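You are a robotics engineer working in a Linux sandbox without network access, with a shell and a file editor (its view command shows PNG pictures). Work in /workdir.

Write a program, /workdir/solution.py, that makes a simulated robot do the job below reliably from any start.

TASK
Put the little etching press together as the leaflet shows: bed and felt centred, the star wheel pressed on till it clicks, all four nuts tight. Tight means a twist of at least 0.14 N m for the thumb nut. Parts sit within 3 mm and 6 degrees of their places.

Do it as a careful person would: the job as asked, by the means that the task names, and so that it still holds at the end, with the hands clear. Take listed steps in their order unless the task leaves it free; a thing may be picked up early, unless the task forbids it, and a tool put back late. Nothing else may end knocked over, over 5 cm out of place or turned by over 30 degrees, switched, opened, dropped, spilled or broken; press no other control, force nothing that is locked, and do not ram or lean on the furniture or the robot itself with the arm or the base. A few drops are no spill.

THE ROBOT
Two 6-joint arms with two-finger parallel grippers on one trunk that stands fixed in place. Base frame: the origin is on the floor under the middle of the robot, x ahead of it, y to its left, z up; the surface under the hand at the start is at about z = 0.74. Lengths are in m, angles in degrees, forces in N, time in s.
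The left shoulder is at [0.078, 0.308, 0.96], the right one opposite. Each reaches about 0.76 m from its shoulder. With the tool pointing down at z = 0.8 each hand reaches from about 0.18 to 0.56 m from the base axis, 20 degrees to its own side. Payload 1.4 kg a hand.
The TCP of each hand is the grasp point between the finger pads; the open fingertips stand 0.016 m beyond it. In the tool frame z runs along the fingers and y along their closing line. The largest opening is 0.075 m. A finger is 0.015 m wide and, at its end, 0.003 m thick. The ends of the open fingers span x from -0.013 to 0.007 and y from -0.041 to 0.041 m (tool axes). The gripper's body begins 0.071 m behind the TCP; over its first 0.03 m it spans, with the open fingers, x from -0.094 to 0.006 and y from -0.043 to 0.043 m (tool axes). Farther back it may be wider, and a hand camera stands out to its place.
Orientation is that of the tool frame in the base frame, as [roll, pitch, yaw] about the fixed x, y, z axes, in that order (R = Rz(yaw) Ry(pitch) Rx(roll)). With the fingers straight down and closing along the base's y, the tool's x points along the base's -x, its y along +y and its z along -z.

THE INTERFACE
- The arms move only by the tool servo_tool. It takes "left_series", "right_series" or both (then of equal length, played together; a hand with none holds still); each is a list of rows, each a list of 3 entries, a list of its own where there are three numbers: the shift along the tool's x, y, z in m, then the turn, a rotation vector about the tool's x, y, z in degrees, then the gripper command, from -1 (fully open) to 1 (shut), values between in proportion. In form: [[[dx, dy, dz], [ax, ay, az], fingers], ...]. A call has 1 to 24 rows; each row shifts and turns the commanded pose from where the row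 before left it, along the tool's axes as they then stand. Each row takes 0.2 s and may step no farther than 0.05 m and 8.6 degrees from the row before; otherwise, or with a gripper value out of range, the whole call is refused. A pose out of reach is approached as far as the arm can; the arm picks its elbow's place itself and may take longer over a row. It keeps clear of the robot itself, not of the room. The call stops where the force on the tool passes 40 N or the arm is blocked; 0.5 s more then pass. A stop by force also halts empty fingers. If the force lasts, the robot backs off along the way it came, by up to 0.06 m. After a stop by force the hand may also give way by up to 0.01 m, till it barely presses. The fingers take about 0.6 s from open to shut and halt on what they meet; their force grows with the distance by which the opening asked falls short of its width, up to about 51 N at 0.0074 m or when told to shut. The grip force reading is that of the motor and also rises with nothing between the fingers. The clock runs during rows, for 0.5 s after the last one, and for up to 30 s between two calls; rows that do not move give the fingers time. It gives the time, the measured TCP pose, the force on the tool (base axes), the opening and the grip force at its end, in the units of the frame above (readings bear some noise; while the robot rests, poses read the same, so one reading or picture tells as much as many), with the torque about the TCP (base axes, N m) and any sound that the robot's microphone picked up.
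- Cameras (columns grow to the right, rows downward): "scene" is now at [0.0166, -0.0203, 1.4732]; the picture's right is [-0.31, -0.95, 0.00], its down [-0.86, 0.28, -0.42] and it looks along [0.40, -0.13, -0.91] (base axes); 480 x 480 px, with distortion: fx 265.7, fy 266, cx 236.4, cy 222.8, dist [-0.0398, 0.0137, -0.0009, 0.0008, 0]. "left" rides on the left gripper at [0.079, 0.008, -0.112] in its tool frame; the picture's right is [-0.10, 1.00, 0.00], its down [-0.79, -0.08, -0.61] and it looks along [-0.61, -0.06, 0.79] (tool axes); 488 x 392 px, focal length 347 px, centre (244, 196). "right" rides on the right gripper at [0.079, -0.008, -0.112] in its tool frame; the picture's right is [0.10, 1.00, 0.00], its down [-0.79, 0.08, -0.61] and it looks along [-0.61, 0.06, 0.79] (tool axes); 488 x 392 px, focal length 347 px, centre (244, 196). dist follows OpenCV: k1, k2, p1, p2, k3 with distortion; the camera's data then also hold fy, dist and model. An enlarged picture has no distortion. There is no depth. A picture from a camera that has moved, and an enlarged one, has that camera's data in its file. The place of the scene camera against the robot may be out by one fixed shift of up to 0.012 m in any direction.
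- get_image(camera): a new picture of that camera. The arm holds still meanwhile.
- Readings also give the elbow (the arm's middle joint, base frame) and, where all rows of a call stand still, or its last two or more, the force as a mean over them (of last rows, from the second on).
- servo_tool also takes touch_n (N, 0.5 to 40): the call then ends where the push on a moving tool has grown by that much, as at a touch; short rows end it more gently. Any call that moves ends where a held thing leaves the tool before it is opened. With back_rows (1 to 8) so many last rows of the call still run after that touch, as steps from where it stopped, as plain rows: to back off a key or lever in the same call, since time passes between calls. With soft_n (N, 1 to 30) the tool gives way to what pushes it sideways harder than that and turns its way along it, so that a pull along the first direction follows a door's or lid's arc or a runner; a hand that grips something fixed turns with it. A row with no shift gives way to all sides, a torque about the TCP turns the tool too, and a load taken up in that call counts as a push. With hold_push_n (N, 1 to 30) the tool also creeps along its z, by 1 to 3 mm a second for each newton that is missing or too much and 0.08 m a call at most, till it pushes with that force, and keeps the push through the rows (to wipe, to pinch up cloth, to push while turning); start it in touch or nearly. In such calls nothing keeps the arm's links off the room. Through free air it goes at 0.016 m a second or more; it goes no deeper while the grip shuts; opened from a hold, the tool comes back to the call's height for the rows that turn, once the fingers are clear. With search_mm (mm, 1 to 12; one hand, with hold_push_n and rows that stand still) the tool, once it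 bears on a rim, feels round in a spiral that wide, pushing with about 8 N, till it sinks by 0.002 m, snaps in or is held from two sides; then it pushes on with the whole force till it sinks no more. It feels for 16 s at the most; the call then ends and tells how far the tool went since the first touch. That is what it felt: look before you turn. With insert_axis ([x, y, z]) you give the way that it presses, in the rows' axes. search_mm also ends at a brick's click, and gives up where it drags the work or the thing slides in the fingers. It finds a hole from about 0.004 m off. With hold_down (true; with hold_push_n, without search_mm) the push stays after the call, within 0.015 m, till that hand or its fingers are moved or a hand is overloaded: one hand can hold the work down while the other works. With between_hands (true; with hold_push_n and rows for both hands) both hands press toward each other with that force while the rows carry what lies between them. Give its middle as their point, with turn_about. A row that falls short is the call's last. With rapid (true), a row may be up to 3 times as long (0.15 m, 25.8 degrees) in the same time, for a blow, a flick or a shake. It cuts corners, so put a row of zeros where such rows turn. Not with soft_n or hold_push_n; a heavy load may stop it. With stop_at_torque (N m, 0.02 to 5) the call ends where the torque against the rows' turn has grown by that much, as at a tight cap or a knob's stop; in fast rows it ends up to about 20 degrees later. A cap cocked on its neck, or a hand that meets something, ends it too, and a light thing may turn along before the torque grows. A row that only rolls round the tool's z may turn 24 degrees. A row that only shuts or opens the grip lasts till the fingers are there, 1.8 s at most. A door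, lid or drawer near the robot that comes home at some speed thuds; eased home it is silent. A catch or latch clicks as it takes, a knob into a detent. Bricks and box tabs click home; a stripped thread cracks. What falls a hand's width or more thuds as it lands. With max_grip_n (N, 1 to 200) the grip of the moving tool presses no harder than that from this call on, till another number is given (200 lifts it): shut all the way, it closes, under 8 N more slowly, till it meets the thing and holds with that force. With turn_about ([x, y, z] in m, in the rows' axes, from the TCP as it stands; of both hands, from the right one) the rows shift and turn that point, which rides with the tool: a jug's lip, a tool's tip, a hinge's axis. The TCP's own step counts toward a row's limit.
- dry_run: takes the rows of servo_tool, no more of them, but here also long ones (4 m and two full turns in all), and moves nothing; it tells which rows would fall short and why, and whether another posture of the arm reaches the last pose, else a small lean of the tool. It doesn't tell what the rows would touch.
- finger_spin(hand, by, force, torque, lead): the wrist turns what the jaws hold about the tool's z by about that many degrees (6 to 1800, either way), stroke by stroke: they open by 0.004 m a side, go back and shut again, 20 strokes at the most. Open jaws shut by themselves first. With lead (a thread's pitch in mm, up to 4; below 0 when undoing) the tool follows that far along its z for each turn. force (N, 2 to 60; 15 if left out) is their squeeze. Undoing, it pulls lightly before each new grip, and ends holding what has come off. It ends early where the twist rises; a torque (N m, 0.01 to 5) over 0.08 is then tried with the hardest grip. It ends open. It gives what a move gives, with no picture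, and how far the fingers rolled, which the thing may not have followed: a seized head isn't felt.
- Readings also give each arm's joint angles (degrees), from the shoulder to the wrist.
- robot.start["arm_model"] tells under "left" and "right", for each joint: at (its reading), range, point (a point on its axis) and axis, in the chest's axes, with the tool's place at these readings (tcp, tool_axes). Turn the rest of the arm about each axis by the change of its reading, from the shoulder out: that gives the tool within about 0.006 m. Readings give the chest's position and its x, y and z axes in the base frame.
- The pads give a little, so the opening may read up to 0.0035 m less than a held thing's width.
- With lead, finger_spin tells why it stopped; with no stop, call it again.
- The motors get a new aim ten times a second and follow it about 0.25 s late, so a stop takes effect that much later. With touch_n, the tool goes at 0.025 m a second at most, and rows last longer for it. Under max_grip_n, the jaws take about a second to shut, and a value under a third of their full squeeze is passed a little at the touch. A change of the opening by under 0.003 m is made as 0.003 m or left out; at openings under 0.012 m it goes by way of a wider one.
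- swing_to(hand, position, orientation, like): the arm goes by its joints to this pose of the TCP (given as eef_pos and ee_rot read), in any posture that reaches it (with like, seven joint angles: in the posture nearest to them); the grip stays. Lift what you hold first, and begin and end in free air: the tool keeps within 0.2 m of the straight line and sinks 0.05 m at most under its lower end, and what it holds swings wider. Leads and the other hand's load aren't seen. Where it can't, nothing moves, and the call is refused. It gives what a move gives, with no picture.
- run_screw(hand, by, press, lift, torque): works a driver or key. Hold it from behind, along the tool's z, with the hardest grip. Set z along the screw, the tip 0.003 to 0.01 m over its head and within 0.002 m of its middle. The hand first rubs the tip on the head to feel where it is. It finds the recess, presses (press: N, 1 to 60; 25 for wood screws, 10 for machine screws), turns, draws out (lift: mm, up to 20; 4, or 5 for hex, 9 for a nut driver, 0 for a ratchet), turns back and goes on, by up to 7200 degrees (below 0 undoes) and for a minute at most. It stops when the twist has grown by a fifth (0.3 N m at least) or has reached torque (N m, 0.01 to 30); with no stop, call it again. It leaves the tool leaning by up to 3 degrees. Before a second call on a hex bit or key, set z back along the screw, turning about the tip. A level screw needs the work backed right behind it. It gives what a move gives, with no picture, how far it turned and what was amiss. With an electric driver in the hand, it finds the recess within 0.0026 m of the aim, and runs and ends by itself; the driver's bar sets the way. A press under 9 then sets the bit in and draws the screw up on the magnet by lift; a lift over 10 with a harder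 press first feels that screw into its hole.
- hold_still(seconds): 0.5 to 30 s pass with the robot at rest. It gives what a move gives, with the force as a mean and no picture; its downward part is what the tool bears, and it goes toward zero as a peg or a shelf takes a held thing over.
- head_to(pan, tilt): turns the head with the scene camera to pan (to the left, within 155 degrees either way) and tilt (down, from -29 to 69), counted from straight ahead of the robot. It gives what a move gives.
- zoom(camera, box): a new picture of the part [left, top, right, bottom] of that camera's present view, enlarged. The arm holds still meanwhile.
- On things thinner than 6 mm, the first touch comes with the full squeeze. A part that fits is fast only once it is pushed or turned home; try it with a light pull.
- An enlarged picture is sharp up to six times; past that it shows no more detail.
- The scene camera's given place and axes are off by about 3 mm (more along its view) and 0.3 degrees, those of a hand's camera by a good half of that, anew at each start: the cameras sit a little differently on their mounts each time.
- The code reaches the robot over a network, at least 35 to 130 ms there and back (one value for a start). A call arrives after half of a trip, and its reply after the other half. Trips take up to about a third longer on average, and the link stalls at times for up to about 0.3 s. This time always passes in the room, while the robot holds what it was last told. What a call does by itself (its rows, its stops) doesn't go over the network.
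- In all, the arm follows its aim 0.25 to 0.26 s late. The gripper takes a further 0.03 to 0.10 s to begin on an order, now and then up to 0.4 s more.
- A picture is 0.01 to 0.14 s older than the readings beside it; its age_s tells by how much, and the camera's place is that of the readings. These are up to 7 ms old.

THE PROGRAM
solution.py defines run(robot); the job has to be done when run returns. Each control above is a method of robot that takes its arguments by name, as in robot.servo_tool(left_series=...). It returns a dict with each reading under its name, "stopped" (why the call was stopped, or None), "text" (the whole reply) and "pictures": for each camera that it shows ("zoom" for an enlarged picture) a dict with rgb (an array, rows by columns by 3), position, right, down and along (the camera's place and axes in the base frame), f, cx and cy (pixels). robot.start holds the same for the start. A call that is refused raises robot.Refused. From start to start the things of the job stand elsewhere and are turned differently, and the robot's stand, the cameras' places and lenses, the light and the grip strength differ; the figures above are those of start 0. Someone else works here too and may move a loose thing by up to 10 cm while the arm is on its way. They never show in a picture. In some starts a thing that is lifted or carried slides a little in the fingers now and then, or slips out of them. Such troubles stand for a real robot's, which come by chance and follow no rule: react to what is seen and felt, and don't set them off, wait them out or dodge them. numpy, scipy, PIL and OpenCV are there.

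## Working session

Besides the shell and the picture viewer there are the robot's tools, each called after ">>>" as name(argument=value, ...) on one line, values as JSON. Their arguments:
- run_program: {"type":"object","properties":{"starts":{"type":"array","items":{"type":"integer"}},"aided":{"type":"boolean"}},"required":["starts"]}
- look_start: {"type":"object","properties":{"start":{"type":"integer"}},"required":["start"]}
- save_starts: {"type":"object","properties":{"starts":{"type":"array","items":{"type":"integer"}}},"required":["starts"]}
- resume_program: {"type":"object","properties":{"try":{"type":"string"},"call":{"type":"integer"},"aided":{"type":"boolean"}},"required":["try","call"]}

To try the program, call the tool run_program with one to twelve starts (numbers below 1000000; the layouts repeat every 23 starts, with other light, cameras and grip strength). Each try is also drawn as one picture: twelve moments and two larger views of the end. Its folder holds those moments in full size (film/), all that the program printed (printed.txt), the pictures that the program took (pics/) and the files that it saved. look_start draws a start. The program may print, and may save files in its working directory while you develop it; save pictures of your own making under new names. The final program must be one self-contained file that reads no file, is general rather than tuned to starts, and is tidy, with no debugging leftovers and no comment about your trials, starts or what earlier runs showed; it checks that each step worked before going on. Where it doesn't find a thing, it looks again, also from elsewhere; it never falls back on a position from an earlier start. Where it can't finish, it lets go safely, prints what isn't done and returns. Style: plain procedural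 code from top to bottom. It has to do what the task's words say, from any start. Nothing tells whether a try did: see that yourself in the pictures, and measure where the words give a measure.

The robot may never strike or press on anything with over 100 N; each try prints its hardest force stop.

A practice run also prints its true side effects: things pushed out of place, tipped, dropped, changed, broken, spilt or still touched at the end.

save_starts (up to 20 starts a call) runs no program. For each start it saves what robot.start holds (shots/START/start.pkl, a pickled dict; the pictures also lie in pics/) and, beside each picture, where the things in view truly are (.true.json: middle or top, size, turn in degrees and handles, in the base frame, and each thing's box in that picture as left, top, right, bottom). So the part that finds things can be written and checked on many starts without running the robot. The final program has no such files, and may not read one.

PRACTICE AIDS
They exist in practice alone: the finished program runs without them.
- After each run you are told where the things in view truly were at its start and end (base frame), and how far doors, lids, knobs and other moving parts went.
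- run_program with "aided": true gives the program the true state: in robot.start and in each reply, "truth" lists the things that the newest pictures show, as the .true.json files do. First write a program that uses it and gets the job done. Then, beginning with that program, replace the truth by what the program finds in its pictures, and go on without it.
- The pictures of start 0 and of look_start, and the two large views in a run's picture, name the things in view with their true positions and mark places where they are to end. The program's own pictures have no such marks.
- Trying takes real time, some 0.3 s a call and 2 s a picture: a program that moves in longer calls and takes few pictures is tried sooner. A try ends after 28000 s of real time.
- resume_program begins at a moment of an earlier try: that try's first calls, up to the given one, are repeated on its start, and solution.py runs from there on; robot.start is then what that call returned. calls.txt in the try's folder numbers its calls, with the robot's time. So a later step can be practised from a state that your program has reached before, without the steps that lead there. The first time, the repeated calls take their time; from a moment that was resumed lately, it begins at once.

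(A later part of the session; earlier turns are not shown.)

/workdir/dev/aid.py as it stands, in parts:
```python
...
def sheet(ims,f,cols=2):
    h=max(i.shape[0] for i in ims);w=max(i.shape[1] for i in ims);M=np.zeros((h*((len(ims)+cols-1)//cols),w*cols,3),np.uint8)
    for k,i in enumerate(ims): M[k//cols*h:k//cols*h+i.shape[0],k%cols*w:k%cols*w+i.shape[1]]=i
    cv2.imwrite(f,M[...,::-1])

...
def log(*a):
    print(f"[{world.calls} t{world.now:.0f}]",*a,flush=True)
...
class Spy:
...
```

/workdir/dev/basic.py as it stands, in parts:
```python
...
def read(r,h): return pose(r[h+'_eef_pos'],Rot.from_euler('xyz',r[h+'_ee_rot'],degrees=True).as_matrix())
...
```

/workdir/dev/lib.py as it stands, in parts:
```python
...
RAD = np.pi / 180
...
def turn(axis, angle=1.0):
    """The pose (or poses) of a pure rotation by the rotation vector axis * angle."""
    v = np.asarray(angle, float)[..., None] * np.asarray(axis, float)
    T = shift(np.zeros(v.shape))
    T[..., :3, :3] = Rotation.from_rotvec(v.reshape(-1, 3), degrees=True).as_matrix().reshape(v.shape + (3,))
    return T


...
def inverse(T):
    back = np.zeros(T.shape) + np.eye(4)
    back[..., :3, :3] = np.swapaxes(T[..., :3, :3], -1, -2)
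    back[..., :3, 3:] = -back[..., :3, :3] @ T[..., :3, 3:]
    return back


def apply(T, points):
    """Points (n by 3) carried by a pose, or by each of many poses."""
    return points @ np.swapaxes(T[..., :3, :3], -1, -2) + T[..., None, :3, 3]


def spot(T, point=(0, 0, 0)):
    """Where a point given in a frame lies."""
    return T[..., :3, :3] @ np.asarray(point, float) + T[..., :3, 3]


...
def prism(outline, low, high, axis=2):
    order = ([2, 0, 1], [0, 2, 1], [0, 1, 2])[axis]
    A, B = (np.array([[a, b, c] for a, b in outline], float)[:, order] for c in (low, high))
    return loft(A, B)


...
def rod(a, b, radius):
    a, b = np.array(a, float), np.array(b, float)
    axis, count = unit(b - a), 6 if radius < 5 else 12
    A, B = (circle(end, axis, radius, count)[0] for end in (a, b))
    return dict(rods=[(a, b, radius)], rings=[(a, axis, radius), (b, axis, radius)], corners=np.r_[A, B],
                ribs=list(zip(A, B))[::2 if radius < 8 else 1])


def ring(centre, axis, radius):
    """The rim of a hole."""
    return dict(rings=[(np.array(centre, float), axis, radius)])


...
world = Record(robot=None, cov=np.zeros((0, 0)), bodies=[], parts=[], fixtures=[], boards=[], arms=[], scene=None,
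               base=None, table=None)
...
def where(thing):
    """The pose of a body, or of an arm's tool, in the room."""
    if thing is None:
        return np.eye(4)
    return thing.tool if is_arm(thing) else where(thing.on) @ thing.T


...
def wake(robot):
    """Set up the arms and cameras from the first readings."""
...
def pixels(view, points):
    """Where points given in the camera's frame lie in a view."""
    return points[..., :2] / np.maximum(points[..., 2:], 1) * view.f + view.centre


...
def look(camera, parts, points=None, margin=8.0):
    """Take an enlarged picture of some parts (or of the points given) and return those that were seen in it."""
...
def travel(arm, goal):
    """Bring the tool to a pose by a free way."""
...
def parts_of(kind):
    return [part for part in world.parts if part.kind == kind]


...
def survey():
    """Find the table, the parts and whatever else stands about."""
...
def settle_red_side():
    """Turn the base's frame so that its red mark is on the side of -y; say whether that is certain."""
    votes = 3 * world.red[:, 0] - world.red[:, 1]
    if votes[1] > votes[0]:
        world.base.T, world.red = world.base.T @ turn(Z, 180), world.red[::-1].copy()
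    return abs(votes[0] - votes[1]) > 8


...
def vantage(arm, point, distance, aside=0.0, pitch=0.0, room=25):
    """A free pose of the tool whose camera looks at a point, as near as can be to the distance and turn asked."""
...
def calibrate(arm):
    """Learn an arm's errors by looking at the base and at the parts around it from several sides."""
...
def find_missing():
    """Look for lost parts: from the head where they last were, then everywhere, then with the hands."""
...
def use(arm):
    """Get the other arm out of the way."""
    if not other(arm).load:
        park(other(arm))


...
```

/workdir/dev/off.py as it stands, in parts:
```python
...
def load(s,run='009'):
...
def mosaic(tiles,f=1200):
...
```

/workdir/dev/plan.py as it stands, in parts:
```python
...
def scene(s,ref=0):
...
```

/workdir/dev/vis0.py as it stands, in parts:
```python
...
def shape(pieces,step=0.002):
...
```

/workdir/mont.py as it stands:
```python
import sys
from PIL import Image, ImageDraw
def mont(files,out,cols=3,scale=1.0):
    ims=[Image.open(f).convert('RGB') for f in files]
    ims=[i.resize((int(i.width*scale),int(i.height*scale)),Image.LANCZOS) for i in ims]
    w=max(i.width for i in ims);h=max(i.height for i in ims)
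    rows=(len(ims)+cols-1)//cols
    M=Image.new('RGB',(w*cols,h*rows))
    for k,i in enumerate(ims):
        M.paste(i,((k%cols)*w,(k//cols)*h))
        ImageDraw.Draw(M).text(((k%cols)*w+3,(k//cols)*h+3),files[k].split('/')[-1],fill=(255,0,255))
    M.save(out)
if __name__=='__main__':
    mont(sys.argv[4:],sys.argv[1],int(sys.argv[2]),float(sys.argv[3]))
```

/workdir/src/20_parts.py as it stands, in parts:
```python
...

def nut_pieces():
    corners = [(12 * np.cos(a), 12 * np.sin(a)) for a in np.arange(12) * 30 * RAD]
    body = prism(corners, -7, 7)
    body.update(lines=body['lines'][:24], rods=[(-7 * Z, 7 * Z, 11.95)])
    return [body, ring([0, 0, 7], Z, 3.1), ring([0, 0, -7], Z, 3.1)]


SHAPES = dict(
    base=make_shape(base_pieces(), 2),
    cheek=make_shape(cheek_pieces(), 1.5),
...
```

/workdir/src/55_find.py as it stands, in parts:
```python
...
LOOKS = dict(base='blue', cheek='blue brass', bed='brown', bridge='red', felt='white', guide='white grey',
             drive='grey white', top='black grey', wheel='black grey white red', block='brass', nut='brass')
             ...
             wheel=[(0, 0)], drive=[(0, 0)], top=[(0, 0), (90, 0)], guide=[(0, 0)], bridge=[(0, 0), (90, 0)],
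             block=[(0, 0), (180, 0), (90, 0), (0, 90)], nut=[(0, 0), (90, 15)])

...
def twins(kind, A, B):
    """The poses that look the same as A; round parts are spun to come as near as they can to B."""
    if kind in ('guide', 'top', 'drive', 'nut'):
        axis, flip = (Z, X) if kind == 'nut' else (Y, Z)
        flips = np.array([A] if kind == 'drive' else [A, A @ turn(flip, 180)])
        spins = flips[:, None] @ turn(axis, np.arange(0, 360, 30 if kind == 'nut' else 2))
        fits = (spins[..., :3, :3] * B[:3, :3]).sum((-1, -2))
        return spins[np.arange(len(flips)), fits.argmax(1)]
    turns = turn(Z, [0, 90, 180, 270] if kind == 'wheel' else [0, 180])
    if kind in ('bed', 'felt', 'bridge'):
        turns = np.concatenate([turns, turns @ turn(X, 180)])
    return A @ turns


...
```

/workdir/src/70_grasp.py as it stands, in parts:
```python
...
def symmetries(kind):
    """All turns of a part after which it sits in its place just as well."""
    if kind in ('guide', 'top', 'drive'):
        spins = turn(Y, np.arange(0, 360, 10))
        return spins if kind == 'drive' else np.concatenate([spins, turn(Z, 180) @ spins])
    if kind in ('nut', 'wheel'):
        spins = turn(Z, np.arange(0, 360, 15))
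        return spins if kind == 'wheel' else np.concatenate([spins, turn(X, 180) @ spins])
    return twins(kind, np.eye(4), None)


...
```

```bash
cd /workdir && cat dev/aid.py dev/x_nut.py build.py dev/plan.py; cat runs/015_start0/printed.txt | tail -60; ls runs/015_start0 runs/014_start0
```

```text
import pickle,time,os,sys
np.set_printoptions(precision=2,suppress=True,linewidth=200)
NAMES={'press base':'base','side cheek':'cheek','guide roller':'guide','long drive roller':'drive','star wheel':'wheel','press bed':'bed','press felt':'felt','black top roller':'top','pressure block':'block','bridge bar':'bridge','thumb nut':'nut'}
def draw(view,shape,T,things=(),k=1.0,img=None,col=(255,0,255)):
    if img is None: img=cv2.resize(view.rgb,None,fx=k,fy=k,interpolation=cv2.INTER_CUBIC)
    for u,v in edge_samples(shape,T,view,where(view.camera),things).uv*k-0.5: cv2.circle(img,(int(u*16),int(v*16)),8,col,-1,cv2.LINE_AA,4)
    return img
def sheet(ims,f,cols=2):
    h=max(i.shape[0] for i in ims);w=max(i.shape[1] for i in ims);M=np.zeros((h*((len(ims)+cols-1)//cols),w*cols,3),np.uint8)
    for k,i in enumerate(ims): M[k//cols*h:k//cols*h+i.shape[0],k%cols*w:k%cols*w+i.shape[1]]=i
    cv2.imwrite(f,M[...,::-1])

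# ---- development logging
world.shots=[];world.calls=0
def log(*a):
    print(f"[{world.calls} t{world.now:.0f}]",*a,flush=True)
world.now=0;world.truth={}
class Spy:
    def __init__(s,r): s.r=r;s.start=r.start;s.Refused=r.Refused
    def __getattr__(s,n):
        def f(**k):
            r=getattr(s.r,n)(**k);world.calls+=1;world.now=r.get('time',world.now)
            for t in r.get('truth') or []: world.truth[t['name'],t.get('id',tuple(np.round(t['centre'],2)))]=t
            if r.get('truth'): world.newest=r['truth']
            if r.get('stopped'): log('  STOP',n,r['stopped'])
            return r
        return f
def snap(view,name,parts=None,k=None):
    img=None;k=k or 1.0
    img=cv2.resize(view.rgb,None,fx=k,fy=k,interpolation=cv2.INTER_CUBIC)
    for p in parts or [p for p in world.parts if p.found]:
        if (apply(inverse(where(view.camera))@where(p),p.shape.corners)[:,2]>20).all(): draw(view,p.shape,where(p),screens(p,view),k,img)
    cv2.putText(img,name,(4,16),0,.55,(255,255,0),2)
    cv2.imwrite(f'v_{world.calls:04d}_{name.replace(" ","_")}.jpg',img[...,::-1],[1,88])
def off_truth(p):
    c=spot(where(p),(p.shape.low+p.shape.high)/2);ts=[t for t in getattr(world,'newest',[]) if NAMES.get(t['name'])==p.kind]
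    if not ts: return ''
    return min((c-np.array(t['centre'])*1000 for t in ts),key=norm).round(1)
if 'sight' in globals() and __name__!='off' and 'lib' not in sys.modules:
    _sight=sight
    def sight(part,view,*a,**k):
        before=where(part);ok=_sight(part,view,*a,**k);f=part.last
        log('   see',view.camera.name,part.kind,ok,f'{f.score:.2f} n{f.amount:.0f}',f's{f.surprise:.1f} {f.step.round(1)}' if f.score else '',off_truth(part))
        return ok
    _look=look
    def look(camera,parts,*a,**k):
        r=_look(camera,parts,*a,**k);snap(world.view,camera.name+' '+parts[-1].kind,parts);return r
    _slide=slide
    def slide(arm,goal,*a,**k):
        r=_slide(arm,goal,*a,**k);log('   slide',arm.name,'miss',between(arm.tool,goal).round(1),'F',arm.force);return r

class Pk(pickle.Pickler):
    def persistent_id(s,o):
        if o is Record: return 'R'
        if isinstance(o,Spy): return 'robot'
        if o is getattr(world,'view',0): return 'none'
        for k,v in SHAPES.items():
            if o is v: return k
    def reducer_override(s,o):
        if isinstance(o,Record): return (Record,(),o.__dict__)
        return NotImplemented
class Up(pickle.Unpickler):
    def persistent_load(s,k): return Record if k=='R' else None if k in('robot','none') else SHAPES[k]
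def save(name=''):
    with open(f'ck_{world.calls:04d}.pkl','wb') as f: Pk(f).dump(world.__dict__)
    log('checkpoint',name)
def restore(robot):
    if not os.path.exists('/workdir/dev/resume.txt') or robot.start['time']==0: return False
    t,n=open('/workdir/dev/resume.txt').read().split()
    world.__dict__.update(Up(open(f'/workdir/runs/{t}/ck_{int(n):04d}.pkl','rb')).load());world.robot=Spy(robot);world.calls0=world.calls
    log('restored',robot.start['time']);return True
def run(robot):
    if not restore(robot):
        wake(Spy(robot));survey();arm=world.arms[1];calibrate(arm);log(settle_red_side(),world.red);save()
    arm=world.arms[1]
    nut=min(parts_of('nut'),key=lambda p:where(p)[1,3])
    B=where(world.base);seat=min(SEATS['nut'],key=lambda S:norm(spot(B@S)-[60,-300,900]));seat=lifted(seat,13)
    for _ in range(3):
        find_missing()
        c=direct_plan(nut,seat,where(nut),np.where(np.abs(grasps('nut').poses[:,2,2])>.999,0,np.inf));g=grasps('nut');log(c.arm.name,c.cost)
        ok=grip(c.arm,nut,g.poses[c.hold],g.widths[c.hold]);log('grip',ok,arm.opening,world.reply['right_grasp_force'])
        if ok: break
    slide(arm,lifted(arm.tool,30));look(arm.camera,[nut]);log(inverse(nut.T))
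    c=seat_options(arm,nut,seat,inverse(nut.T)[None],np.array([23.2]),np.zeros(1))[0]
    travel(arm,over_seat(arm,c.seat,15));line_up(arm,c.seat,12,2);line_up(arm,c.seat,3);save()
    st=slide(arm,over_seat(arm,c.seat,-8),2,touch_n=3);log(st,seat_miss(nut,c.seat));measure(arm,[arm.camera,world.scene]);log(seat_miss(nut,c.seat))
    let_go(arm,world.base);look(arm.camera,[nut]);log(seat_miss(nut,c.seat));save()
    for by in (360,720):
        r=world.robot.finger_spin(hand='right',by=by,force=15,lead=1.0);note_reply(r);arm.aim=tool_reading(r,arm);log(r['text'][-420:])
        loosen(nut,six((1,4),(2,20)));look(arm.camera,[world.base,nut],apply(where(nut),nut.shape.corners*3));log(seat_miss(nut,c.seat))
import sys,glob,re
src=''.join(open(f).read() for f in sorted(glob.glob('/workdir/src/*.py')))
open('/workdir/dev/lib.py','w').write(src)
if len(sys.argv)>1:
    src+='\n\nimport sys;sys.path.insert(0,"/workdir/dev")\n'+open('/workdir/dev/aid.py').read()+'\n'+open(sys.argv[1]).read()
open('/workdir/solution.py','w').write(src)
print(len(src.split('\n')),'lines')
from off import *
from col import truth_pose
import json,glob
STAND={0:(0,0),1:(0,50),7:(50,50),13:(50,100),10:(100,100),2:(100,150),16:(150,150),4:(100,200),3:(100,250)}
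def scene(s,ref=0):
    reset();st=pickle.load(open('/workdir/shots/0/start.pkl','rb'))
    class R: start=st
    wake(R)
    for a in world.arms:
        a.read=solve(a,shift([200,500*a.side,1010])@pointing(40*a.side,10));a.tool=forward(a,a.read)
    d=np.r_[STAND[s],0];world.d=d
    for c in ((440,110),(445,-410)): world.boards.append(add_body(shift(np.r_[c,TABLE]+d),six(1,1),shape=make_shape([box(-150,150,-120,120,0,9)],4)))
    world.fixtures.append(Record(shape=make_shape([box(630,1000,-420,30,740,1020)],50),T=shift(d),on=None))
    def P(k,x,y,z,yaw):
        p=add_body(shift(np.r_[x,y,z]+d)@turn(Z,yaw),six(1,1),kind=k,shape=SHAPES[k],found=True);world.parts.append(p);return p
    world.base=P('base',330,-100,740,0)
    for y in (60,170): P('cheek',555,y,749,90)
    for y in (28,80): P('guide',400,y,756,90)
    P('drive',382,-327,764,-90);P('wheel',335,-480,749,45);P('bed',555,-412,762,90);P('felt',472,-438,759.5,90);P('top',385,-389,764,90)
    P('block',381,218,763,144);P('block',395,140,763,90)
    for y in (60,170): P('bridge',475,y,762,90)
    for x,y in ((297,223),(295,171),(438,120),(330,60)): P('nut',x,y,756,0)
if __name__=='__main__':
  yaw=float(sys.argv[1])
  for s in map(int,sys.argv[2:]):
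    scene(s);d=world.d;world.base.T=shift([330+d[0],np.clip(0,d[1]-195,d[1]-75),740])@turn(Z,yaw);o=[];t0=time.time()
    for kind in ('cheek','guide','drive','wheel','bed','felt','top','block','bridge','nut'):
        seats=sorted(SEATS[kind],key=lambda S:S[1,3])
        for p,seat in zip(parts_of(kind),seats):
            t1=time.time();c=direct_plan(p,seat,where(p))
            if c:
                G=grasps(kind).poses[c.hold];t=where(p)@G;t2=where(world.base)@c.seat@G
                o.append(f"{kind} {c.arm.name[0]} c{c.cost:.0f} lean{angle_between(t[:3,2],-Z):.0f}/{angle_between(t2[:3,2],-Z):.0f}"+(f" drop{c.drop}" if c.drop else '')+(f" w{grasps(kind).widths[c.hold]:.0f}" if kind in('bed','felt','cheek','block') else '')+f" {time.time()-t1:.0f}s")
            else: o.append(kind+' NONE')
            p.T=where(world.base)@seat
    print(s,STAND[s],' | '.join(o),flush=True)
[59 t108]    see right base True 0.72 n1049 s2.1 [ 0.8 -0.4  1.4 -0.  -0.1 -0. ] [-5.3  0.7  3.1]
[59 t108]    see right nut True 0.70 n118 s1.0 [-0.3  0.5 -1.   0.  -0.1  0.1] [  51.  -362.9  149.7]
[60 t108]    see scene base True 0.71 n915 s1.9 [-1.   0.4  1.9  0.  -0.1  0. ] [-5.3  0.9  3.1]
[60 t108]    see scene nut False 0.00 n0  [  51.  -362.7  149.7]
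[61 t110]    slide right miss [-0.  -1.3  0.4 -0.5  0.1 -0.4] F [-0.1 -0.7 -0.4]
[62 t111]    slide right miss [-1.4 -0.5 -1.6 -0.1  0.3 -0.3] F [-2.4 -1.6 -0.7]
[63 t112]    slide right miss [-0.7 -0.  -0.   0.2  0.   0.1] F [-2.1 -1.6 -0.8]
[64 t112]    see right base True 0.73 n1069 s2.0 [-0.8  0.3  0.2 -0.   0.1  0.1] [-5.3  0.9  3.2]
[64 t112]    see right nut True 0.73 n118 s1.0 [-0.3  0.5 -1.1  0.1 -0.  -0. ] [  52.3 -363.9  151.5]
[65 t112]    see scene base True 0.72 n930 s1.8 [-0.9  0.4  1.7  0.  -0.1  0. ] [-5.3  1.1  3.2]
[65 t112]    see scene nut False 0.00 n0  [  52.2 -363.7  151.5]
[66 t114]    slide right miss [ 1.   1.4  1.3  0.4 -0.2  0.3] F [2.4 1.6 0.2]
[67 t114]    slide right miss [ 0.4 -0.1  0.   0.3 -0.1  0.1] F [-0.3 -0.2 -2. ]
[68 t114]    see right base True 0.72 n1059 s1.8 [ 0.1  0.4  0.6 -0.  -0.   0.1] [-5.4  1.1  3.3]
[68 t114]    see right nut True 0.73 n118 s1.0 [-0.2  0.4 -0.9  0.1  0.  -0. ] [  51.1 -363.1  151.7]
[69 t114]    see scene base True 0.71 n925 s1.3 [-0.6  0.3  1.1  0.  -0.1 -0. ] [-5.3  1.2  3.3]
[69 t114]    see scene nut False 0.00 n0  [  51.1 -363.   151.7]
[69 t114] checkpoint 
[70 t118]    slide right miss [ 0.4  0.5 -2.1 -0.1  0.3  0.1] F [ 0.  -0.7  0.6]
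[70 t118] None [ 0.23  0.5   5.86 -0.11  0.28  0.13]
[71 t118]    see right base True 0.72 n1081 s1.6 [-0.6 -0.1 -0.3 -0.   0.1  0. ] [-5.4  1.3  3.3]
[71 t118]    see right nut True 0.73 n114 s0.8 [-0.2  0.4 -0.8  0.  -0.  -0.1] [  51.5 -363.5  143. ]
[72 t118]    see scene base True 0.72 n899 s1.3 [-0.6  0.3  1.1  0.  -0.  -0. ] [-5.4  1.3  3.3]
[72 t118]    see scene nut False 0.00 n0  [  51.5 -363.4  143. ]
[72 t118] [-0.4  -0.05  5.86 -0.15  0.37  0.17]
[74 t120]    see right nut False 0.27 n213 s5.8 [ 1.2  7.6 -4.2  4.9  0.3 -1.4] [  51.5 -363.4  143. ]
[74 t120] [-0.4  -0.05  5.86 -0.15  0.37  0.17]
[74 t120] checkpoint 
[75 t123]   STOP finger_spin the jaws are shut, and hold nothing
[75 t123] ean force: [1.46, 1.43, -0.05]
right_torque: [-0.04, 0.01, -0.01]
right_opening: 0.0
right_grasp_force: 15.7
right_joint angles: [30.8, 7.6, 0.0, 112.2, 56.9, 96.2, -83.0]
right_elbow: [0.1068, -0.272, 1.2217]
chest position: [0.0001, 0.0001, 0.9598]
chest axes: [[1.0, 0.0, 0.0], [0.0, 1.0, 0.0], [0.0, 0.0, 1.0]]
head pan, tilt: [-17.9, 65.0]
fingers rolled: 0.0
strokes: 0
stopped: the jaws are shut, and hold nothing
[76 t123]    see right base True 0.73 n661 s3.3 [ 0.7  0.8  0.9  0.  -0.2  0.1] [-5.5  1.3  3.4]
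[76 t123]    see right nut False 0.38 n61 s4.0 [ 6.7  1.5  5.  -0.   1.3 -1.2] [  51.4 -363.5  143. ]
[76 t123] [-0.43  0.05  5.99 -0.16  0.34  0.18]
[77 t126]   STOP finger_spin the jaws are shut, and hold nothing
[77 t126] ean force: [1.62, 1.25, -0.51]
right_torque: [-0.02, 0.02, -0.04]
right_opening: 0.0
right_grasp_force: 15.8
right_joint angles: [30.8, 7.5, 0.0, 112.2, 56.8, 96.2, -83.0]
right_elbow: [0.1068, -0.272, 1.2217]
chest position: [0.0001, 0.0001, 0.9598]
chest axes: [[1.0, 0.0, 0.0], [0.0, 1.0, 0.0], [0.0, 0.0, 1.0]]
head pan, tilt: [-17.9, 65.0]
fingers rolled: 0.0
strokes: 0
stopped: the jaws are shut, and hold nothing
[78 t126]    see right base True 0.74 n661 s2.1 [-0.   0.   0.2 -0.1 -0.1  0. ] [-5.5  1.3  3.4]
[78 t126]    see right nut False 0.37 n71 s3.8 [ 6.5 -0.5 -1.5 -0.1  7.1  4.4] [  51.4 -363.6  143. ]
[78 t126] [-0.47  0.08  6.03 -0.17  0.33  0.19]
runs/014_start0:
calls.txt
ck_0023.pkl
film
film.png
pics
printed.txt
solution.py
v_0026_right_nut.jpg
v_0028_right_nut.jpg

runs/015_start0:
calls.txt
ck_0069.pkl
ck_0074.pkl
film
film.png
pics
printed.txt
solution.py
v_0026_right_nut.jpg
v_0034_right_nut.jpg
v_0036_right_nut.jpg
v_0043_right_nut.jpg
v_0047_right_nut.jpg
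v_0048_scene_nut.jpg
v_0053_right_nut.jpg
v_0054_scene_nut.jpg
v_0059_right_nut.jpg
v_0060_scene_nut.jpg
v_0064_right_nut.jpg
v_0065_scene_nut.jpg
v_0068_right_nut.jpg
v_0069_scene_nut.jpg
v_0071_right_nut.jpg
v_0072_scene_nut.jpg
v_0074_right_nut.jpg
v_0076_right_nut.jpg
v_0078_right_nut.jpg
```

```bash
cd /workdir/runs/015_start0 && python3 /workdir/mont.py /tmp/m.png 2 1.5 v_0036_right_nut.jpg v_0043_right_nut.jpg v_0071_right_nut.jpg v_0074_right_nut.jpg; ls pics | tail -30; grep -n "" printed.txt | sed -n 1,50p | cut -c1-170
```

```text
058_zoom.json
058_zoom.png
060_zoom.json
060_zoom.png
066_zoom.json
066_zoom.png
067_zoom.json
067_zoom.png
072_zoom.json
072_zoom.png
073_zoom.json
073_zoom.png
078_zoom.json
078_zoom.png
079_zoom.json
079_zoom.png
083_zoom.json
083_zoom.png
084_zoom.json
084_zoom.png
086_zoom.json
086_zoom.png
087_zoom.json
087_zoom.png
089_zoom.json
089_zoom.png
092_zoom.json
092_zoom.png
094_zoom.json
094_zoom.png
1:[23 t45] restored 44.8
2:[23 t45] right 2.456880509812751
3:[26 t53]    see right nut False 0.14 n214 s3.0 [ 3.9 -5.3  3.9  1.1 -0.6  0.3] [  96.4 -221.9   -9. ]
4:[26 t53] grip False 41.0 0.1
5:[31 t64]    see scene base True 0.73 n1284 s3.0 [-1.7 -0.1  2.9 -0.   0.   0.1] [-4.2 -3.   1. ]
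6:[31 t64]    see scene cheek True 0.82 n179 s2.0 [ 1.5  0.3 -2.3  0.1  0.1  0.2] [-6.5 -1.7 -0. ]
7:[31 t64]    see scene bridge True 0.83 n158 s0.8 [ 0.9 -0.  -1.4  0.1 -0.2 -0. ] [-3.8 -1.2 -4.2]
8:[31 t64]    see scene felt True 0.76 n52 s0.9 [ 1.5 -1.5 -2.1 -0.1 -0.1  0.1] [-2.6 -4.8 -5.5]
9:[31 t64]    see scene guide True 0.76 n108 s1.0 [-0.4  0.2  0.4  0.  -0.   0.2] [-6.9 -1.3 -0.1]
10:[31 t64]    see scene guide True 0.74 n110 s0.1 [-0.1 -0.   0.1  0.  -0.  -0. ] [-7.1 -1.1 -0. ]
11:[31 t64]    see scene drive True 0.79 n179 s2.5 [ 1.5 -0.9 -3.3  0.   0.1 -0.1] [-6.  -1.9 -0.2]
12:[31 t64]    see scene top True 0.77 n144 s2.4 [ 1.4 -1.6 -4.6  0.4  2.7 -0.4] [-5.1 -3.6 -3.2]
13:[31 t64]    see scene block True 0.80 n138 s1.8 [ 1.   0.6 -1.4 -0.   0.1  0.3] [-6.3 -1.4 -0.1]
14:[31 t64] right 2.451084988812203
15:[34 t77]    see right nut True 0.67 n220 s3.0 [ 3.8  2.3 -1.5  1.  -1.9 -4.2] [  40.5 -220.1   -9.2]
16:[35 t78]    slide right miss [ 1.4  0.1  0.1 -0.2 -0.  -0.6] F [0.8 0.3 1.7]
17:[36 t78]    see right nut True 0.63 n227 s3.1 [ 0.1  1.6 -1.8  0.1  0.2  0.4] [  40.7 -219.4   -9.5]
18:[37 t80]    slide right miss [-0.3  0.1  0.4  0.1  0.3  0.3] F [-1.6 -2.7  0.3]
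19:[38 t81]    slide right miss [-0.5  0.1 -1.2  0.2  0.2  0.3] F [-1.1 -1.8  1.5]
20:[39 t82]    slide right miss [-1.3 -0.7  0.5  0.3  0.1  0.3] F [-1.2 -1.7  0.2]
21:[40 t83]    slide right miss [ 1.5  1.3  2.6  0.4 -0.3  0.3] F [ 2.   2.7 -1.3]
22:[41 t85] grip True 22.700000000000003 24.4
23:[42 t86]    slide right miss [-1.9 -1.6  2.  -0.2  0.3 -0. ] F [ 0.6  0.7 -1.9]
24:[43 t86]    see right nut False 0.51 n158 s6.0 [ 4.   2.1 -6.3  2.9 -2.5  0.6] [  43.  -218.2   18.7]
25:[43 t86] [[-0.97 -0.25 -0.01 -3.37]
26: [-0.25  0.97 -0.   -0.92]
27: [ 0.01  0.   -1.   12.08]
28: [ 0.    0.    0.    1.  ]]
29:[46 t98]    slide right miss [-0.5 -0.7  0.2  0.1  0.1 -0.2] F [-0.6  0.  -0.2]
30:[47 t98]    see right base True 0.75 n924 s1.5 [ 0.4 -0.8  2.6 -0.4  0.1  0.2] [-5.5 -2.3  2.4]
31:[47 t98]    see right nut True 0.70 n120 s2.5 [-2.9  3.9 -6.7  4.5  3.8  1.3] [  49.4 -363.2  152.7]
32:[48 t98]    see scene base True 0.71 n966 s3.2 [-2.3  0.8  3.5  0.3 -0.4 -0.1] [-5.9 -0.6  2.5]
33:[48 t98]    see scene nut False 0.00 n0  [  49.  -361.8  152.6]
34:[49 t100]    slide right miss [ 1.7 -1.4  2.2 -1.  -0.9 -1.2] F [ 1.3  0.7 -1.3]
35:[50 t101]    slide right miss [1.7 0.9 0.5 0.2 0.  0.2] F [-0.2  0.1 -1. ]
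36:[51 t102]    slide right miss [-2.  -1.2 -1.7 -0.1  0.5  0.2] F [-2.4 -1.5 -1.8]
37:[52 t103]    slide right miss [-0.3  0.3  0.   0.1  0.2  0.3] F [0.1 0.2 0.9]
38:[53 t103]    see right base True 0.73 n1030 s2.2 [ 0.6 -1.4  1.7 -0.1 -0.  -0.1] [-5.4 -0.1  2.8]
39:[53 t103]    see right nut True 0.71 n122 s1.4 [-0.5  0.8 -1.6 -0.1 -0.3  0. ] [  51.5 -363.8  159.2]
40:[54 t103]    see scene base True 0.72 n947 s2.3 [-1.3  0.5  2.3  0.1 -0.2 -0. ] [-5.4  0.4  2.9]
41:[54 t103]    see scene nut False 0.00 n0  [  51.4 -363.3  159.2]
42:[55 t105]    slide right miss [ 2.3  2.7 -1.2  0.4 -0.1  0.4] F [-0.4  0.5  0.7]
43:[56 t106]    slide right miss [ 0.7  0.7  0.2  0.2 -0.3  0. ] F [-3.  -1.  -1.4]
44:[57 t107]    slide right miss [-0.4 -0.6  0.5 -0.3 -0.2  0.1] F [1.6 2.3 1. ]
45:[58 t108]    slide right miss [ 0.  -0.7  1.5 -0.3 -0.2 -0.2] F [3.1 2.4 0.2]
46:[59 t108]    see right base True 0.72 n1049 s2.1 [ 0.8 -0.4  1.4 -0.  -0.1 -0. ] [-5.3  0.7  3.1]
47:[59 t108]    see right nut True 0.70 n118 s1.0 [-0.3  0.5 -1.   0.  -0.1  0.1] [  51.  -362.9  149.7]
48:[60 t108]    see scene base True 0.71 n915 s1.9 [-1.   0.4  1.9  0.  -0.1  0. ] [-5.3  0.9  3.1]
49:[60 t108]    see scene nut False 0.00 n0  [  51.  -362.7  149.7]
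50:[61 t110]    slide right miss [-0.  -1.3  0.4 -0.5  0.1 -0.4] F [-0.1 -0.7 -0.4]
```

View /tmp/m.png

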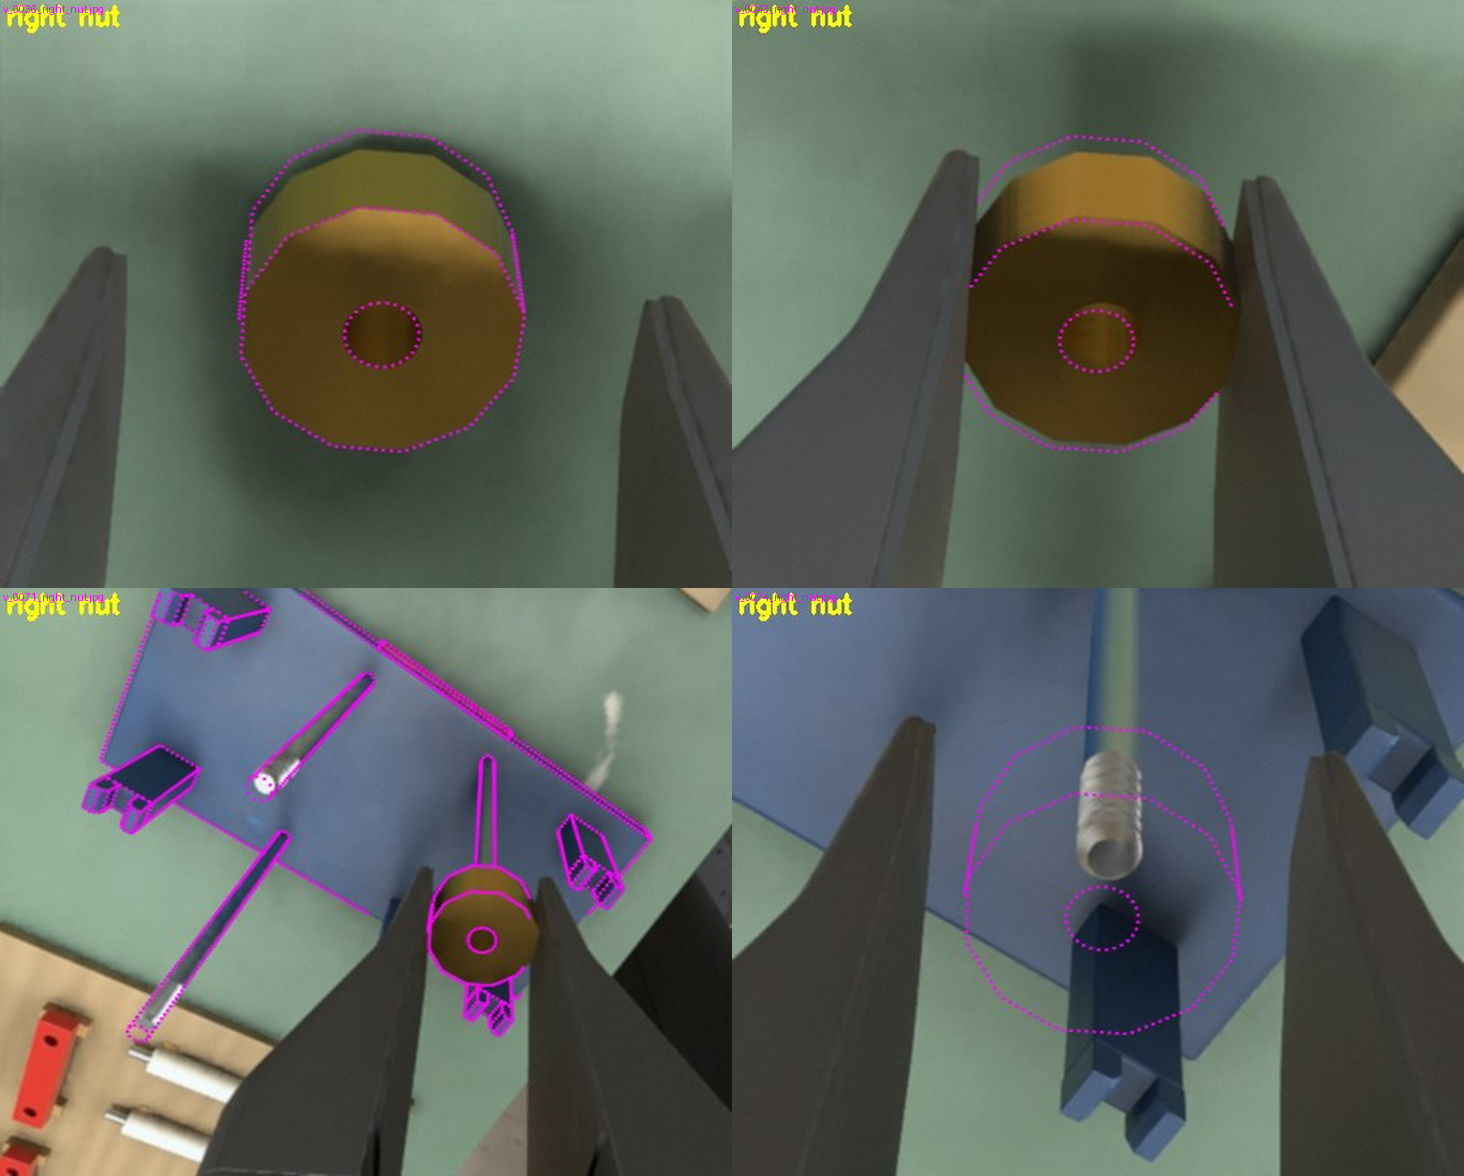

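```bash
cd /workdir && cat dev/off.py dev/x_fine.py dev/x_capture.py dev/x_cal.py; ls runs; python3 - <<'E'
import json,glob
for s in range(20):
    t=json.load(open(glob.glob(f'shots/{s}/**/*scene.true.json',recursive=True)[0]))
    L=t if isinstance(t,list) else t.get('things')
    if s==0: print(json.dumps(L[0]))
    print(s,[(round(x['centre'][2]*1000,1),[round(v*1000) for v in x['size']]) for x in L if x['name']=='thumb nut'])
E
```

```text
from lib import *
exec(open('/workdir/dev/aid.py').read())
import lib
def reset():
    world.cov=np.zeros((0,0))
    for k in ('bodies','parts','fixtures','boards','arms'): setattr(world,k,[])
    world.base=None
def load(s,run='009'):
    st,tiles,truth,reply,wide=pickle.load(open(f'/workdir/runs/{run}_start{s}/cap.pkl','rb'))
    reset()
    class R: start=st
    wake(R);note_reply(reply)
    T={}
    for tl in truth:
        for t in tl or []: T[(t['name'],tuple(t['centre']))]=t
    return tiles,list(T.values()),wide
def mosaic(tiles,f=1200):
    spans=np.array([[(np.array(c)-[t['cx'],t['cy']])/t['f']*f for c in ([0,0],t['rgb'].shape[1::-1])] for t in tiles])
    low=np.floor(spans[:,0].min(0));size=np.ceil(spans[:,1].max(0)-low).astype(int)
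    rgb=np.zeros((size[1],size[0],3),np.uint8)
    for t,(a,b) in zip(tiles,spans-low):
        k=f/t['f'];i,j=np.ceil(a+2).astype(int),np.floor(b-2).astype(int)
        M=np.array([[k,0,0],[0,k,0]]);M[:,2]=a-i+0.5*k-0.5
        rgb[i[1]:j[1],i[0]:j[0]]=cv2.warpAffine(t['rgb'],M,tuple(map(int,j-i)),flags=cv2.INTER_CUBIC,borderMode=cv2.BORDER_REPLICATE)
    return make_view(world.scene,rgb,f,-low)
if __name__=='__main__':
    ims=[]
    for s in (3,16):
        tiles,truth,wide=load(s);v=mosaic(tiles);print(v.size,[round(t['f']) for t in tiles],[t['name'] for t in truth]);ims.append(cv2.resize(v.rgb,None,fx=.65,fy=.65,interpolation=cv2.INTER_AREA))
    sheet(ims,'/tmp/a.png',1)
def run(robot):
    wake(robot);world.table=np.zeros((1,3))
    out=[]
    for arm,p in zip(world.arms,((400,150,950,-25,25),(380,-250,930,10,0))):
        travel(arm,shift(p[:3])@pointing(*p[3:]))
    u=[solve(a,a.aim) for a in world.arms]
    def go(j,d,rows=1):
        for v in u: v[j]+=d
        servo([(a,[forward(a,v)]*rows) for a,v in zip(world.arms,u)])
        out.append([[solve(a,a.aim),a.read.copy()] for a in world.arms])
    for k in range(8): go(0,0.01*(-1)**k,4)
    for j,d in ((0,.08),(1,.12),(2,.12),(3,.25),(4,.25)):
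        for s in [1]*7+[-1]*12+[1]*7: go(j,s*d)
    pickle.dump(np.array(out),open('fine.pkl','wb'))
def run(robot):
    wake(robot)
    for arm in world.arms:
        park(arm)
    cam=world.scene
    pts=np.array([[x,y,z] for x in (220,850) for y in (-680,0,640) for z in (740,860)],float)
    uv=plain_pixels(cam,pts);lo,hi=uv.min(0).clip(0,480),uv.max(0).clip(0,480);print(lo,hi)
    out=[];truth=[]
    for u in np.arange(lo[0],hi[0],88):
        for v in np.arange(lo[1],hi[1],88):
            g=np.array([[x,y,z] for x in range(220,851,30) for y in range(-680,641,30) for z in (740,860)],float)
            q=plain_pixels(cam,g)
            if not ((q>[u,v])&(q<[u+88,v+88])).all(1).any(): continue
            a=np.minimum([u,v],480-96.)
            r=robot.zoom(camera='scene',box=[*a,*(a+96)]);out.append(r['pictures']['zoom']);truth.append(r.get('truth'))
    st=dict(robot.start);
    pickle.dump((st,out,truth,world.reply,robot.get_image(camera='scene')),open('cap.pkl','wb'));print(len(out))
def run(robot):
    wake(Spy(robot));survey();log('survey',[p.kind for p in world.parts if not p.found],world.red)
    _z=zoom
    for arm in world.arms:
        good=0
        for distance, aside, pitch in ((330, 0, 0), (260, 45, 15), (260, -45, -10), (300, 20, 25)):
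            g=vantage(arm, spot(where(world.base), 60 * Z), distance, aside, pitch, 30 if good else 60)
            travel(arm, g);log(arm.name,spot(g),solve(arm,g),between(arm.tool,g))
            view = zoom(arm.camera, np.zeros(2), arm.camera.size)
            if sight(world.base, view):
                good += 1
                note_red_mark(view)
                for part in world.parts[1:]:
                    if part.found and try_fit(part, view).amount > 60:
                        sight(part, view, 0.62)
            snap(view,arm.name)
        log(arm.error[:3],between(arm.camera.given,arm.camera.T),between(world.scene.given,world.scene.T),world.red)
        park(arm)
002_start1
003_start0
004_start0
005_start0
006_start0
006_start11
006_start7
007_start19
007_start5
008_start0
009_start0
009_start10
009_start12
009_start13
009_start14
009_start16
009_start3
009_start7
010_start0
010_start12
011_start12
012_start3
012_start7
013_start3
014_start0
015_start0
{"name": "press base", "centre": [0.382, -0.159, 0.817], "size": [0.21, 0.102, 0.155], "yaw": -4.0, "tilt": 0, "foot_top_z": [0.74, 0.895], "box": [220, 169, 269, 242]}
0 [(756.0, [24, 24, 14]), (756.0, [24, 24, 14])]
1 [(756.0, [24, 24, 14]), (756.0, [24, 24, 14])]
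2 [(756.0, [24, 24, 14]), (756.0, [24, 24, 14])]
3 [(751.0, [24, 24, 14]), (752.0, [24, 24, 14]), (756.0, [24, 24, 14])]
4 [(756.0, [24, 24, 14]), (756.0, [24, 24, 14])]
5 [(756.0, [24, 24, 14]), (756.0, [24, 24, 14])]
6 [(750.0, [24, 24, 14]), (749.0, [24, 24, 14])]
7 [(756.0, [24, 24, 14]), (756.0, [24, 24, 14])]
8 [(756.0, [24, 24, 14]), (756.0, [24, 24, 14])]
9 [(756.0, [24, 24, 14]), (751.0, [24, 24, 14])]
10 [(756.0, [24, 24, 14]), (756.0, [24, 24, 14])]
11 [(749.0, [24, 24, 14]), (756.0, [24, 24, 14])]
12 [(756.0, [24, 24, 14]), (756.0, [24, 24, 14])]
13 [(756.0, [24, 24, 14]), (756.0, [24, 24, 14])]
14 [(756.0, [24, 24, 14]), (756.0, [24, 24, 14])]
15 [(756.0, [24, 24, 14]), (756.0, [24, 24, 14])]
16 [(752.0, [24, 24, 14]), (756.0, [24, 24, 14]), (749.0, [24, 24, 14])]
17 [(756.0, [24, 24, 14]), (756.0, [24, 24, 14])]
18 [(756.0, [24, 24, 14]), (756.0, [24, 24, 14])]
19 [(756.0, [24, 24, 14]), (756.0, [24, 24, 14])]
```

```bash
cd /workdir && python3 build.py dev/x_nut.py && cd dev && cat > /tmp/n.py <<'E'
import sys;sys.path.insert(0,'/workdir/dev')
from off import *
ims=[]
for s in (3,16,10,12,13,14,7,0):
    tiles,truth,wide=load(s);v=mosaic(tiles)
    for t in truth:
        if t['name']=='thumb nut' and abs(t['centre'][2]-.756)>.001:
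            c=np.array(t['centre'])*1000
            uv=pixels(v,apply(inverse(where(world.scene)),c[None]))[0].astype(int)
            if uv.min()<40 or (uv>v.size-40).any(): continue
            im=cv2.resize(v.rgb[uv[1]-40:uv[1]+40,uv[0]-40:uv[0]+40],None,fx=4,fy=4,interpolation=cv2.INTER_CUBIC)
            cv2.putText(im,f"{s} z{c[2]:.0f} t{t['tilt']}",(4,16),0,.55,(255,255,0),2);ims.append(im)
sheet(ims,'/tmp/a.png',4)
E
python3 /tmp/n.py
```

```text
1810 lines
```

View /tmp/a.png

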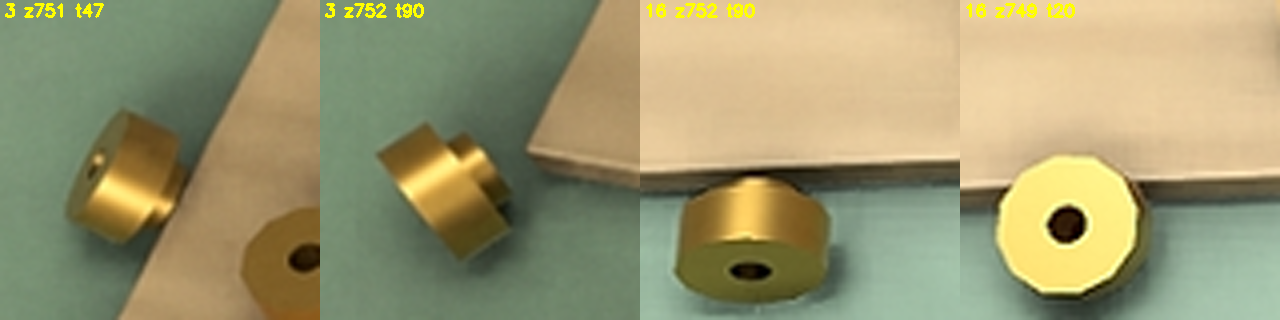

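```bash
cd /workdir && python3 - <<'E'
import re
p='src/20_parts.py';s=open(p).read()
old=s[s.index('def nut_pieces'):s.index('SHAPES = dict')]
new='''def nut_pieces():
    """A twelve-sided head over a round collar."""
    corners = [(12 * np.cos(a), 12 * np.sin(a)) for a in np.arange(12) * 30 * RAD]
    head = prism(corners, -3, 7)
    head.update(lines=head['lines'][:24], rods=[(-3 * Z, 7 * Z, 11.85)])
    return [head, rod(-7 * Z, -3 * Z, 7), ring([0, 0, 7], Z, 3.1), ring([0, 0, -7], Z, 3.1)]


'''
s=s.replace(old,new);open(p,'w').write(s)
p='src/55_find.py';s=open(p).read()
s=s.replace("nut=[(0, 0), (90, 15)])","nut=[(0, 0), (180, 0), (90, 15)])")
s=s.replace("""        axis, flip = (Z, X) if kind == 'nut' else (Y, Z)
        flips = np.array([A] if kind == 'drive' else [A, A @ turn(flip, 180)])
        spins = flips[:, None] @ turn(axis, np.arange(0, 360, 30 if kind == 'nut' else 2))
""","""        flips = np.array([A] if kind in ('drive', 'nut') else [A, A @ turn(Z, 180)])
        spins = flips[:, None] @ (turn(Z, np.arange(0, 360, 30)) if kind == 'nut' else turn(Y, np.arange(0, 360, 2)))
""")
open(p,'w').write(s)
p='src/70_grasp.py';s=open(p).read()
s=s.replace("""        spins = turn(Z, np.arange(0, 360, 15))
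        return spins if kind == 'wheel' else np.concatenate([spins, turn(X, 180) @ spins])
""","""        return turn(Z, np.arange(0, 360, 15))
""")
open(p,'w').write(s)
E
cat > dev/x_inspect.py <<'E'
def run(robot):
    wake(Spy(robot));survey()
    out=[]
    for arm in world.arms:
        use(arm);calibrate(arm);settle_red_side()
        find_missing()
        todo=[(p,None) for k in LOOKS if k!='base' for p in [q for q in parts_of(k) if q.found and (where(q)[1,3]>-100)==(arm.side>0)][:1]]
        todo+=[(world.base,np.array(q,float)) for q in ((0,38*arm.side,130),(-78,0,50),(0,0,70))]
        for p,pt in todo:
            for aside,pitch in ((-40,30),(40,10)):
                try: travel(arm,vantage(arm,spot(where(p),(p.shape.low+p.shape.high)/2 if pt is None else pt),190,aside,pitch,20))
                except Trouble as e: log(e);continue
                if pt is None or pt[2]==70: look(arm.camera,[p])
                else: look(arm.camera,[p],apply(where(p),pt+np.array([[40,0,25],[-40,0,-25.]]) if pt[2]>100 else pt+np.array([[0,45,25],[0,-45,-25.]])))
                v=world.view;out.append((p.kind,v.rgb,v.f,v.centre,inverse(where(v.camera))@where(p),arm.name,arm.opening,arm.camera.T))
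    pickle.dump(out,open('views.pkl','wb'))
E
python3 build.py dev/x_inspect.py; rm -f dev/resume.txt
```

```text
1806 lines
```

>>> run_program(starts=[0])

```text
start 0: the program ran to its end; ended at 270 s after 109 calls; force stops 0; side effects: none; picture: runs/016_start0/film.png
truly, at the start (base frame, m): press base middle [0.382, -0.159, 0.817], turned -4.0 degrees; side cheek middle [0.555, 0.17, 0.805], turned -90.0 degrees; pressure block middle [0.381, 0.218, 0.763], turned 144.0 degrees; bridge bar middle [0.475, 0.17, 0.762], turned -90.0 degrees; guide roller middle [0.4, 0.08, 0.756], turned -90.0 degrees; side cheek middle [0.555, 0.06, 0.805], turned -90.0 degrees; pressure block middle [0.295, 0.095, 0.763], turned -94.0 degrees; bridge bar middle [0.475, 0.06, 0.762], turned -90.0 degrees; guide roller middle [0.4, 0.028, 0.756], turned -90.0 degrees; long drive roller middle [0.38, -0.327, 0.764], turned -93.0 degrees; black top roller middle [0.389, -0.389, 0.764], turned -93.0 degrees; press bed middle [0.56, -0.415, 0.762], turned -93.0 degrees; press felt middle [0.476, -0.441, 0.759], turned -93.0 degrees; star wheel middle [0.321, -0.507, 0.765], turned 99.0 degrees; thumb nut middle [0.297, 0.223, 0.756], turned 25.0 degrees; thumb nut middle [0.295, 0.171, 0.756], turned -135.0 degrees
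truly, at the end (base frame, m): press base middle [0.382, -0.159, 0.817], turned -4.0 degrees; side cheek middle [0.555, 0.17, 0.805], turned -90.0 degrees; pressure block middle [0.381, 0.218, 0.763], turned 144.0 degrees; bridge bar middle [0.475, 0.17, 0.762], turned -90.0 degrees; guide roller middle [0.4, 0.08, 0.756], turned -90.0 degrees; side cheek middle [0.555, 0.06, 0.805], turned -90.0 degrees; pressure block middle [0.295, 0.095, 0.763], turned -94.0 degrees; bridge bar middle [0.475, 0.06, 0.762], turned -90.0 degrees; guide roller middle [0.4, 0.028, 0.756], turned -90.0 degrees; long drive roller middle [0.38, -0.327, 0.764], turned -93.0 degrees; black top roller middle [0.389, -0.389, 0.764], turned -93.0 degrees; press bed middle [0.56, -0.415, 0.762], turned -93.0 degrees; press felt middle [0.476, -0.441, 0.759], turned -93.0 degrees; star wheel middle [0.321, -0.507, 0.765], turned 99.0 degrees; thumb nut middle [0.297, 0.223, 0.756], turned 25.0 degrees; thumb nut middle [0.295, 0.171, 0.756], turned -135.0 degrees
base True 0.73 n558 s1.4 [-0.3 -4.6 -1.7 -1.9  0.2  0.1] 
[50 t109]    see left base True 0.75 n993 s1.2 [-0.3  5.8  0.2  2.2  0.2 -0. ] 
[52 t114]    see left base False 0.37 n438 s3.7 [-0.7  0.2  4.9 -0.5 -0.4  0.4] 
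[54 t120]    see left base True 0.68 n699 s1.8 [-2.3 -1.7  3.7 -0.4 -0.5  0. ] 
[57 t129]    see left base True 0.75 n1058 s1.5 [ 1.  -1.9  0.6 -0.4 -0.1  0.1] 
[60 t137]    see left base True 0.78 n1236 s0.7 [ 1.5  2.1 -0.8  0.3  0.5  0. ] 
[65 t154]    see right base True 0.74 n869 s1.5 [18.8  7.4  4.7  1.1 -3.1 -1.1] 
[65 t154]    see right drive True 0.68 n129 s2.4 [ 2.8  0.1 -4.1  0.2  0.2 -0.1] 
[65 t154]    see right top True 0.76 n107 s3.7 [ 6.  -3.5 -7.7  0.3 -1.9  0.4] 
[65 t154]    see right block True 0.71 n84 s2.2 [-3.8 -1.   0.4  1.6 -3.8 -4.5] 
[67 t160]    see right base True 0.77 n994 s2.7 [ 2.8  2.  -0.   0.7 -0.5  0. ] 
[67 t160]    see right cheek True 0.78 n73 s2.8 [-2.4  0.7 -2.5 -0.1  0.4  0.6] 
[69 t166]    see right base True 0.72 n888 s2.4 [ 0.7  1.9  3.1  0.2  0.  -0.1] 
[69 t166]    see right guide True 0.70 n75 s1.5 [ 0.   0.8 -0.3 -0.   0.3 -0.2] 
[69 t166]    see right drive True 0.74 n102 s1.2 [ 0.1 -0.3  0.5 -0.  -0.1  0.2] 
[72 t174]    see right bed True 0.84 n270 s2.7 [  0.7   1.5 -10.2  -0.4  -2.9   0.2] 
[74 t178]    see right bed True 0.86 n230 s2.4 [-1.7 -0.7 -0.   0.3  0.3  0.4] 
[76 t182]    see right felt True 0.81 n366 s2.9 [-3.3 -0.9  2.1 -0.8 -0.2  0.2] 
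[78 t187]    see right felt True 0.81 n243 s1.1 [-2.   3.7 -0.2  1.1  1.3  1.2] 
[80 t193]    see right drive True 0.68 n392 s0.9 [ 3.7  0.  -0.8 -0.7  1.1 -0.7] 
[83 t200]    see right drive False 0.68 n421 s6.6 [-3.   3.  -2.5 -1.6 -0.5 -0. ] 
[86 t207]    see right top True 0.60 n369 s2.6 [ 2.7 -2.5  0.9 -6.   2.9  0.3] 
[89 t216]    see right top True 0.62 n362 s2.2 [-4.2  2.7 -0.8  0.4  0.5  0.2] 
[91 t221]    see right wheel True 0.76 n455 s3.5 [-3.8 -1.2 -1.9  0.2  1.  -0.3] 
[93 t227]    see right wheel True 0.76 n503 s2.9 [-0.1  2.  -1.5  0.2  0.1  0.4] 
[96 t235]    see right base True 0.71 n483 s4.4 [ 0.8 -0.5  2.1 -0.2 -0.3 -0.5] 
[98 t241]    see right base True 0.72 n649 s3.4 [-0.7  1.7  0.7  0.5  0.1  0.2] 
[100 t247]    see right base True 0.66 n625 s2.2 [ 2.2  4.   3.6  0.2 -0.8  0.2] 
[103 t254]    see right base True 0.69 n755 s2.7 [-1.5 -1.9 -0.9 -0.3  0.6 -0.1] 
[106 t263]    see right base True 0.76 n1091 s2.9 [ 0.5 -0.1  0.8  0.3  0.1 -0.2] 
[109 t270]    see right base True 0.77 n1135 s2.6 [-1.2 -1.7 -1.6 -0.2  0.1 -0.1]
```

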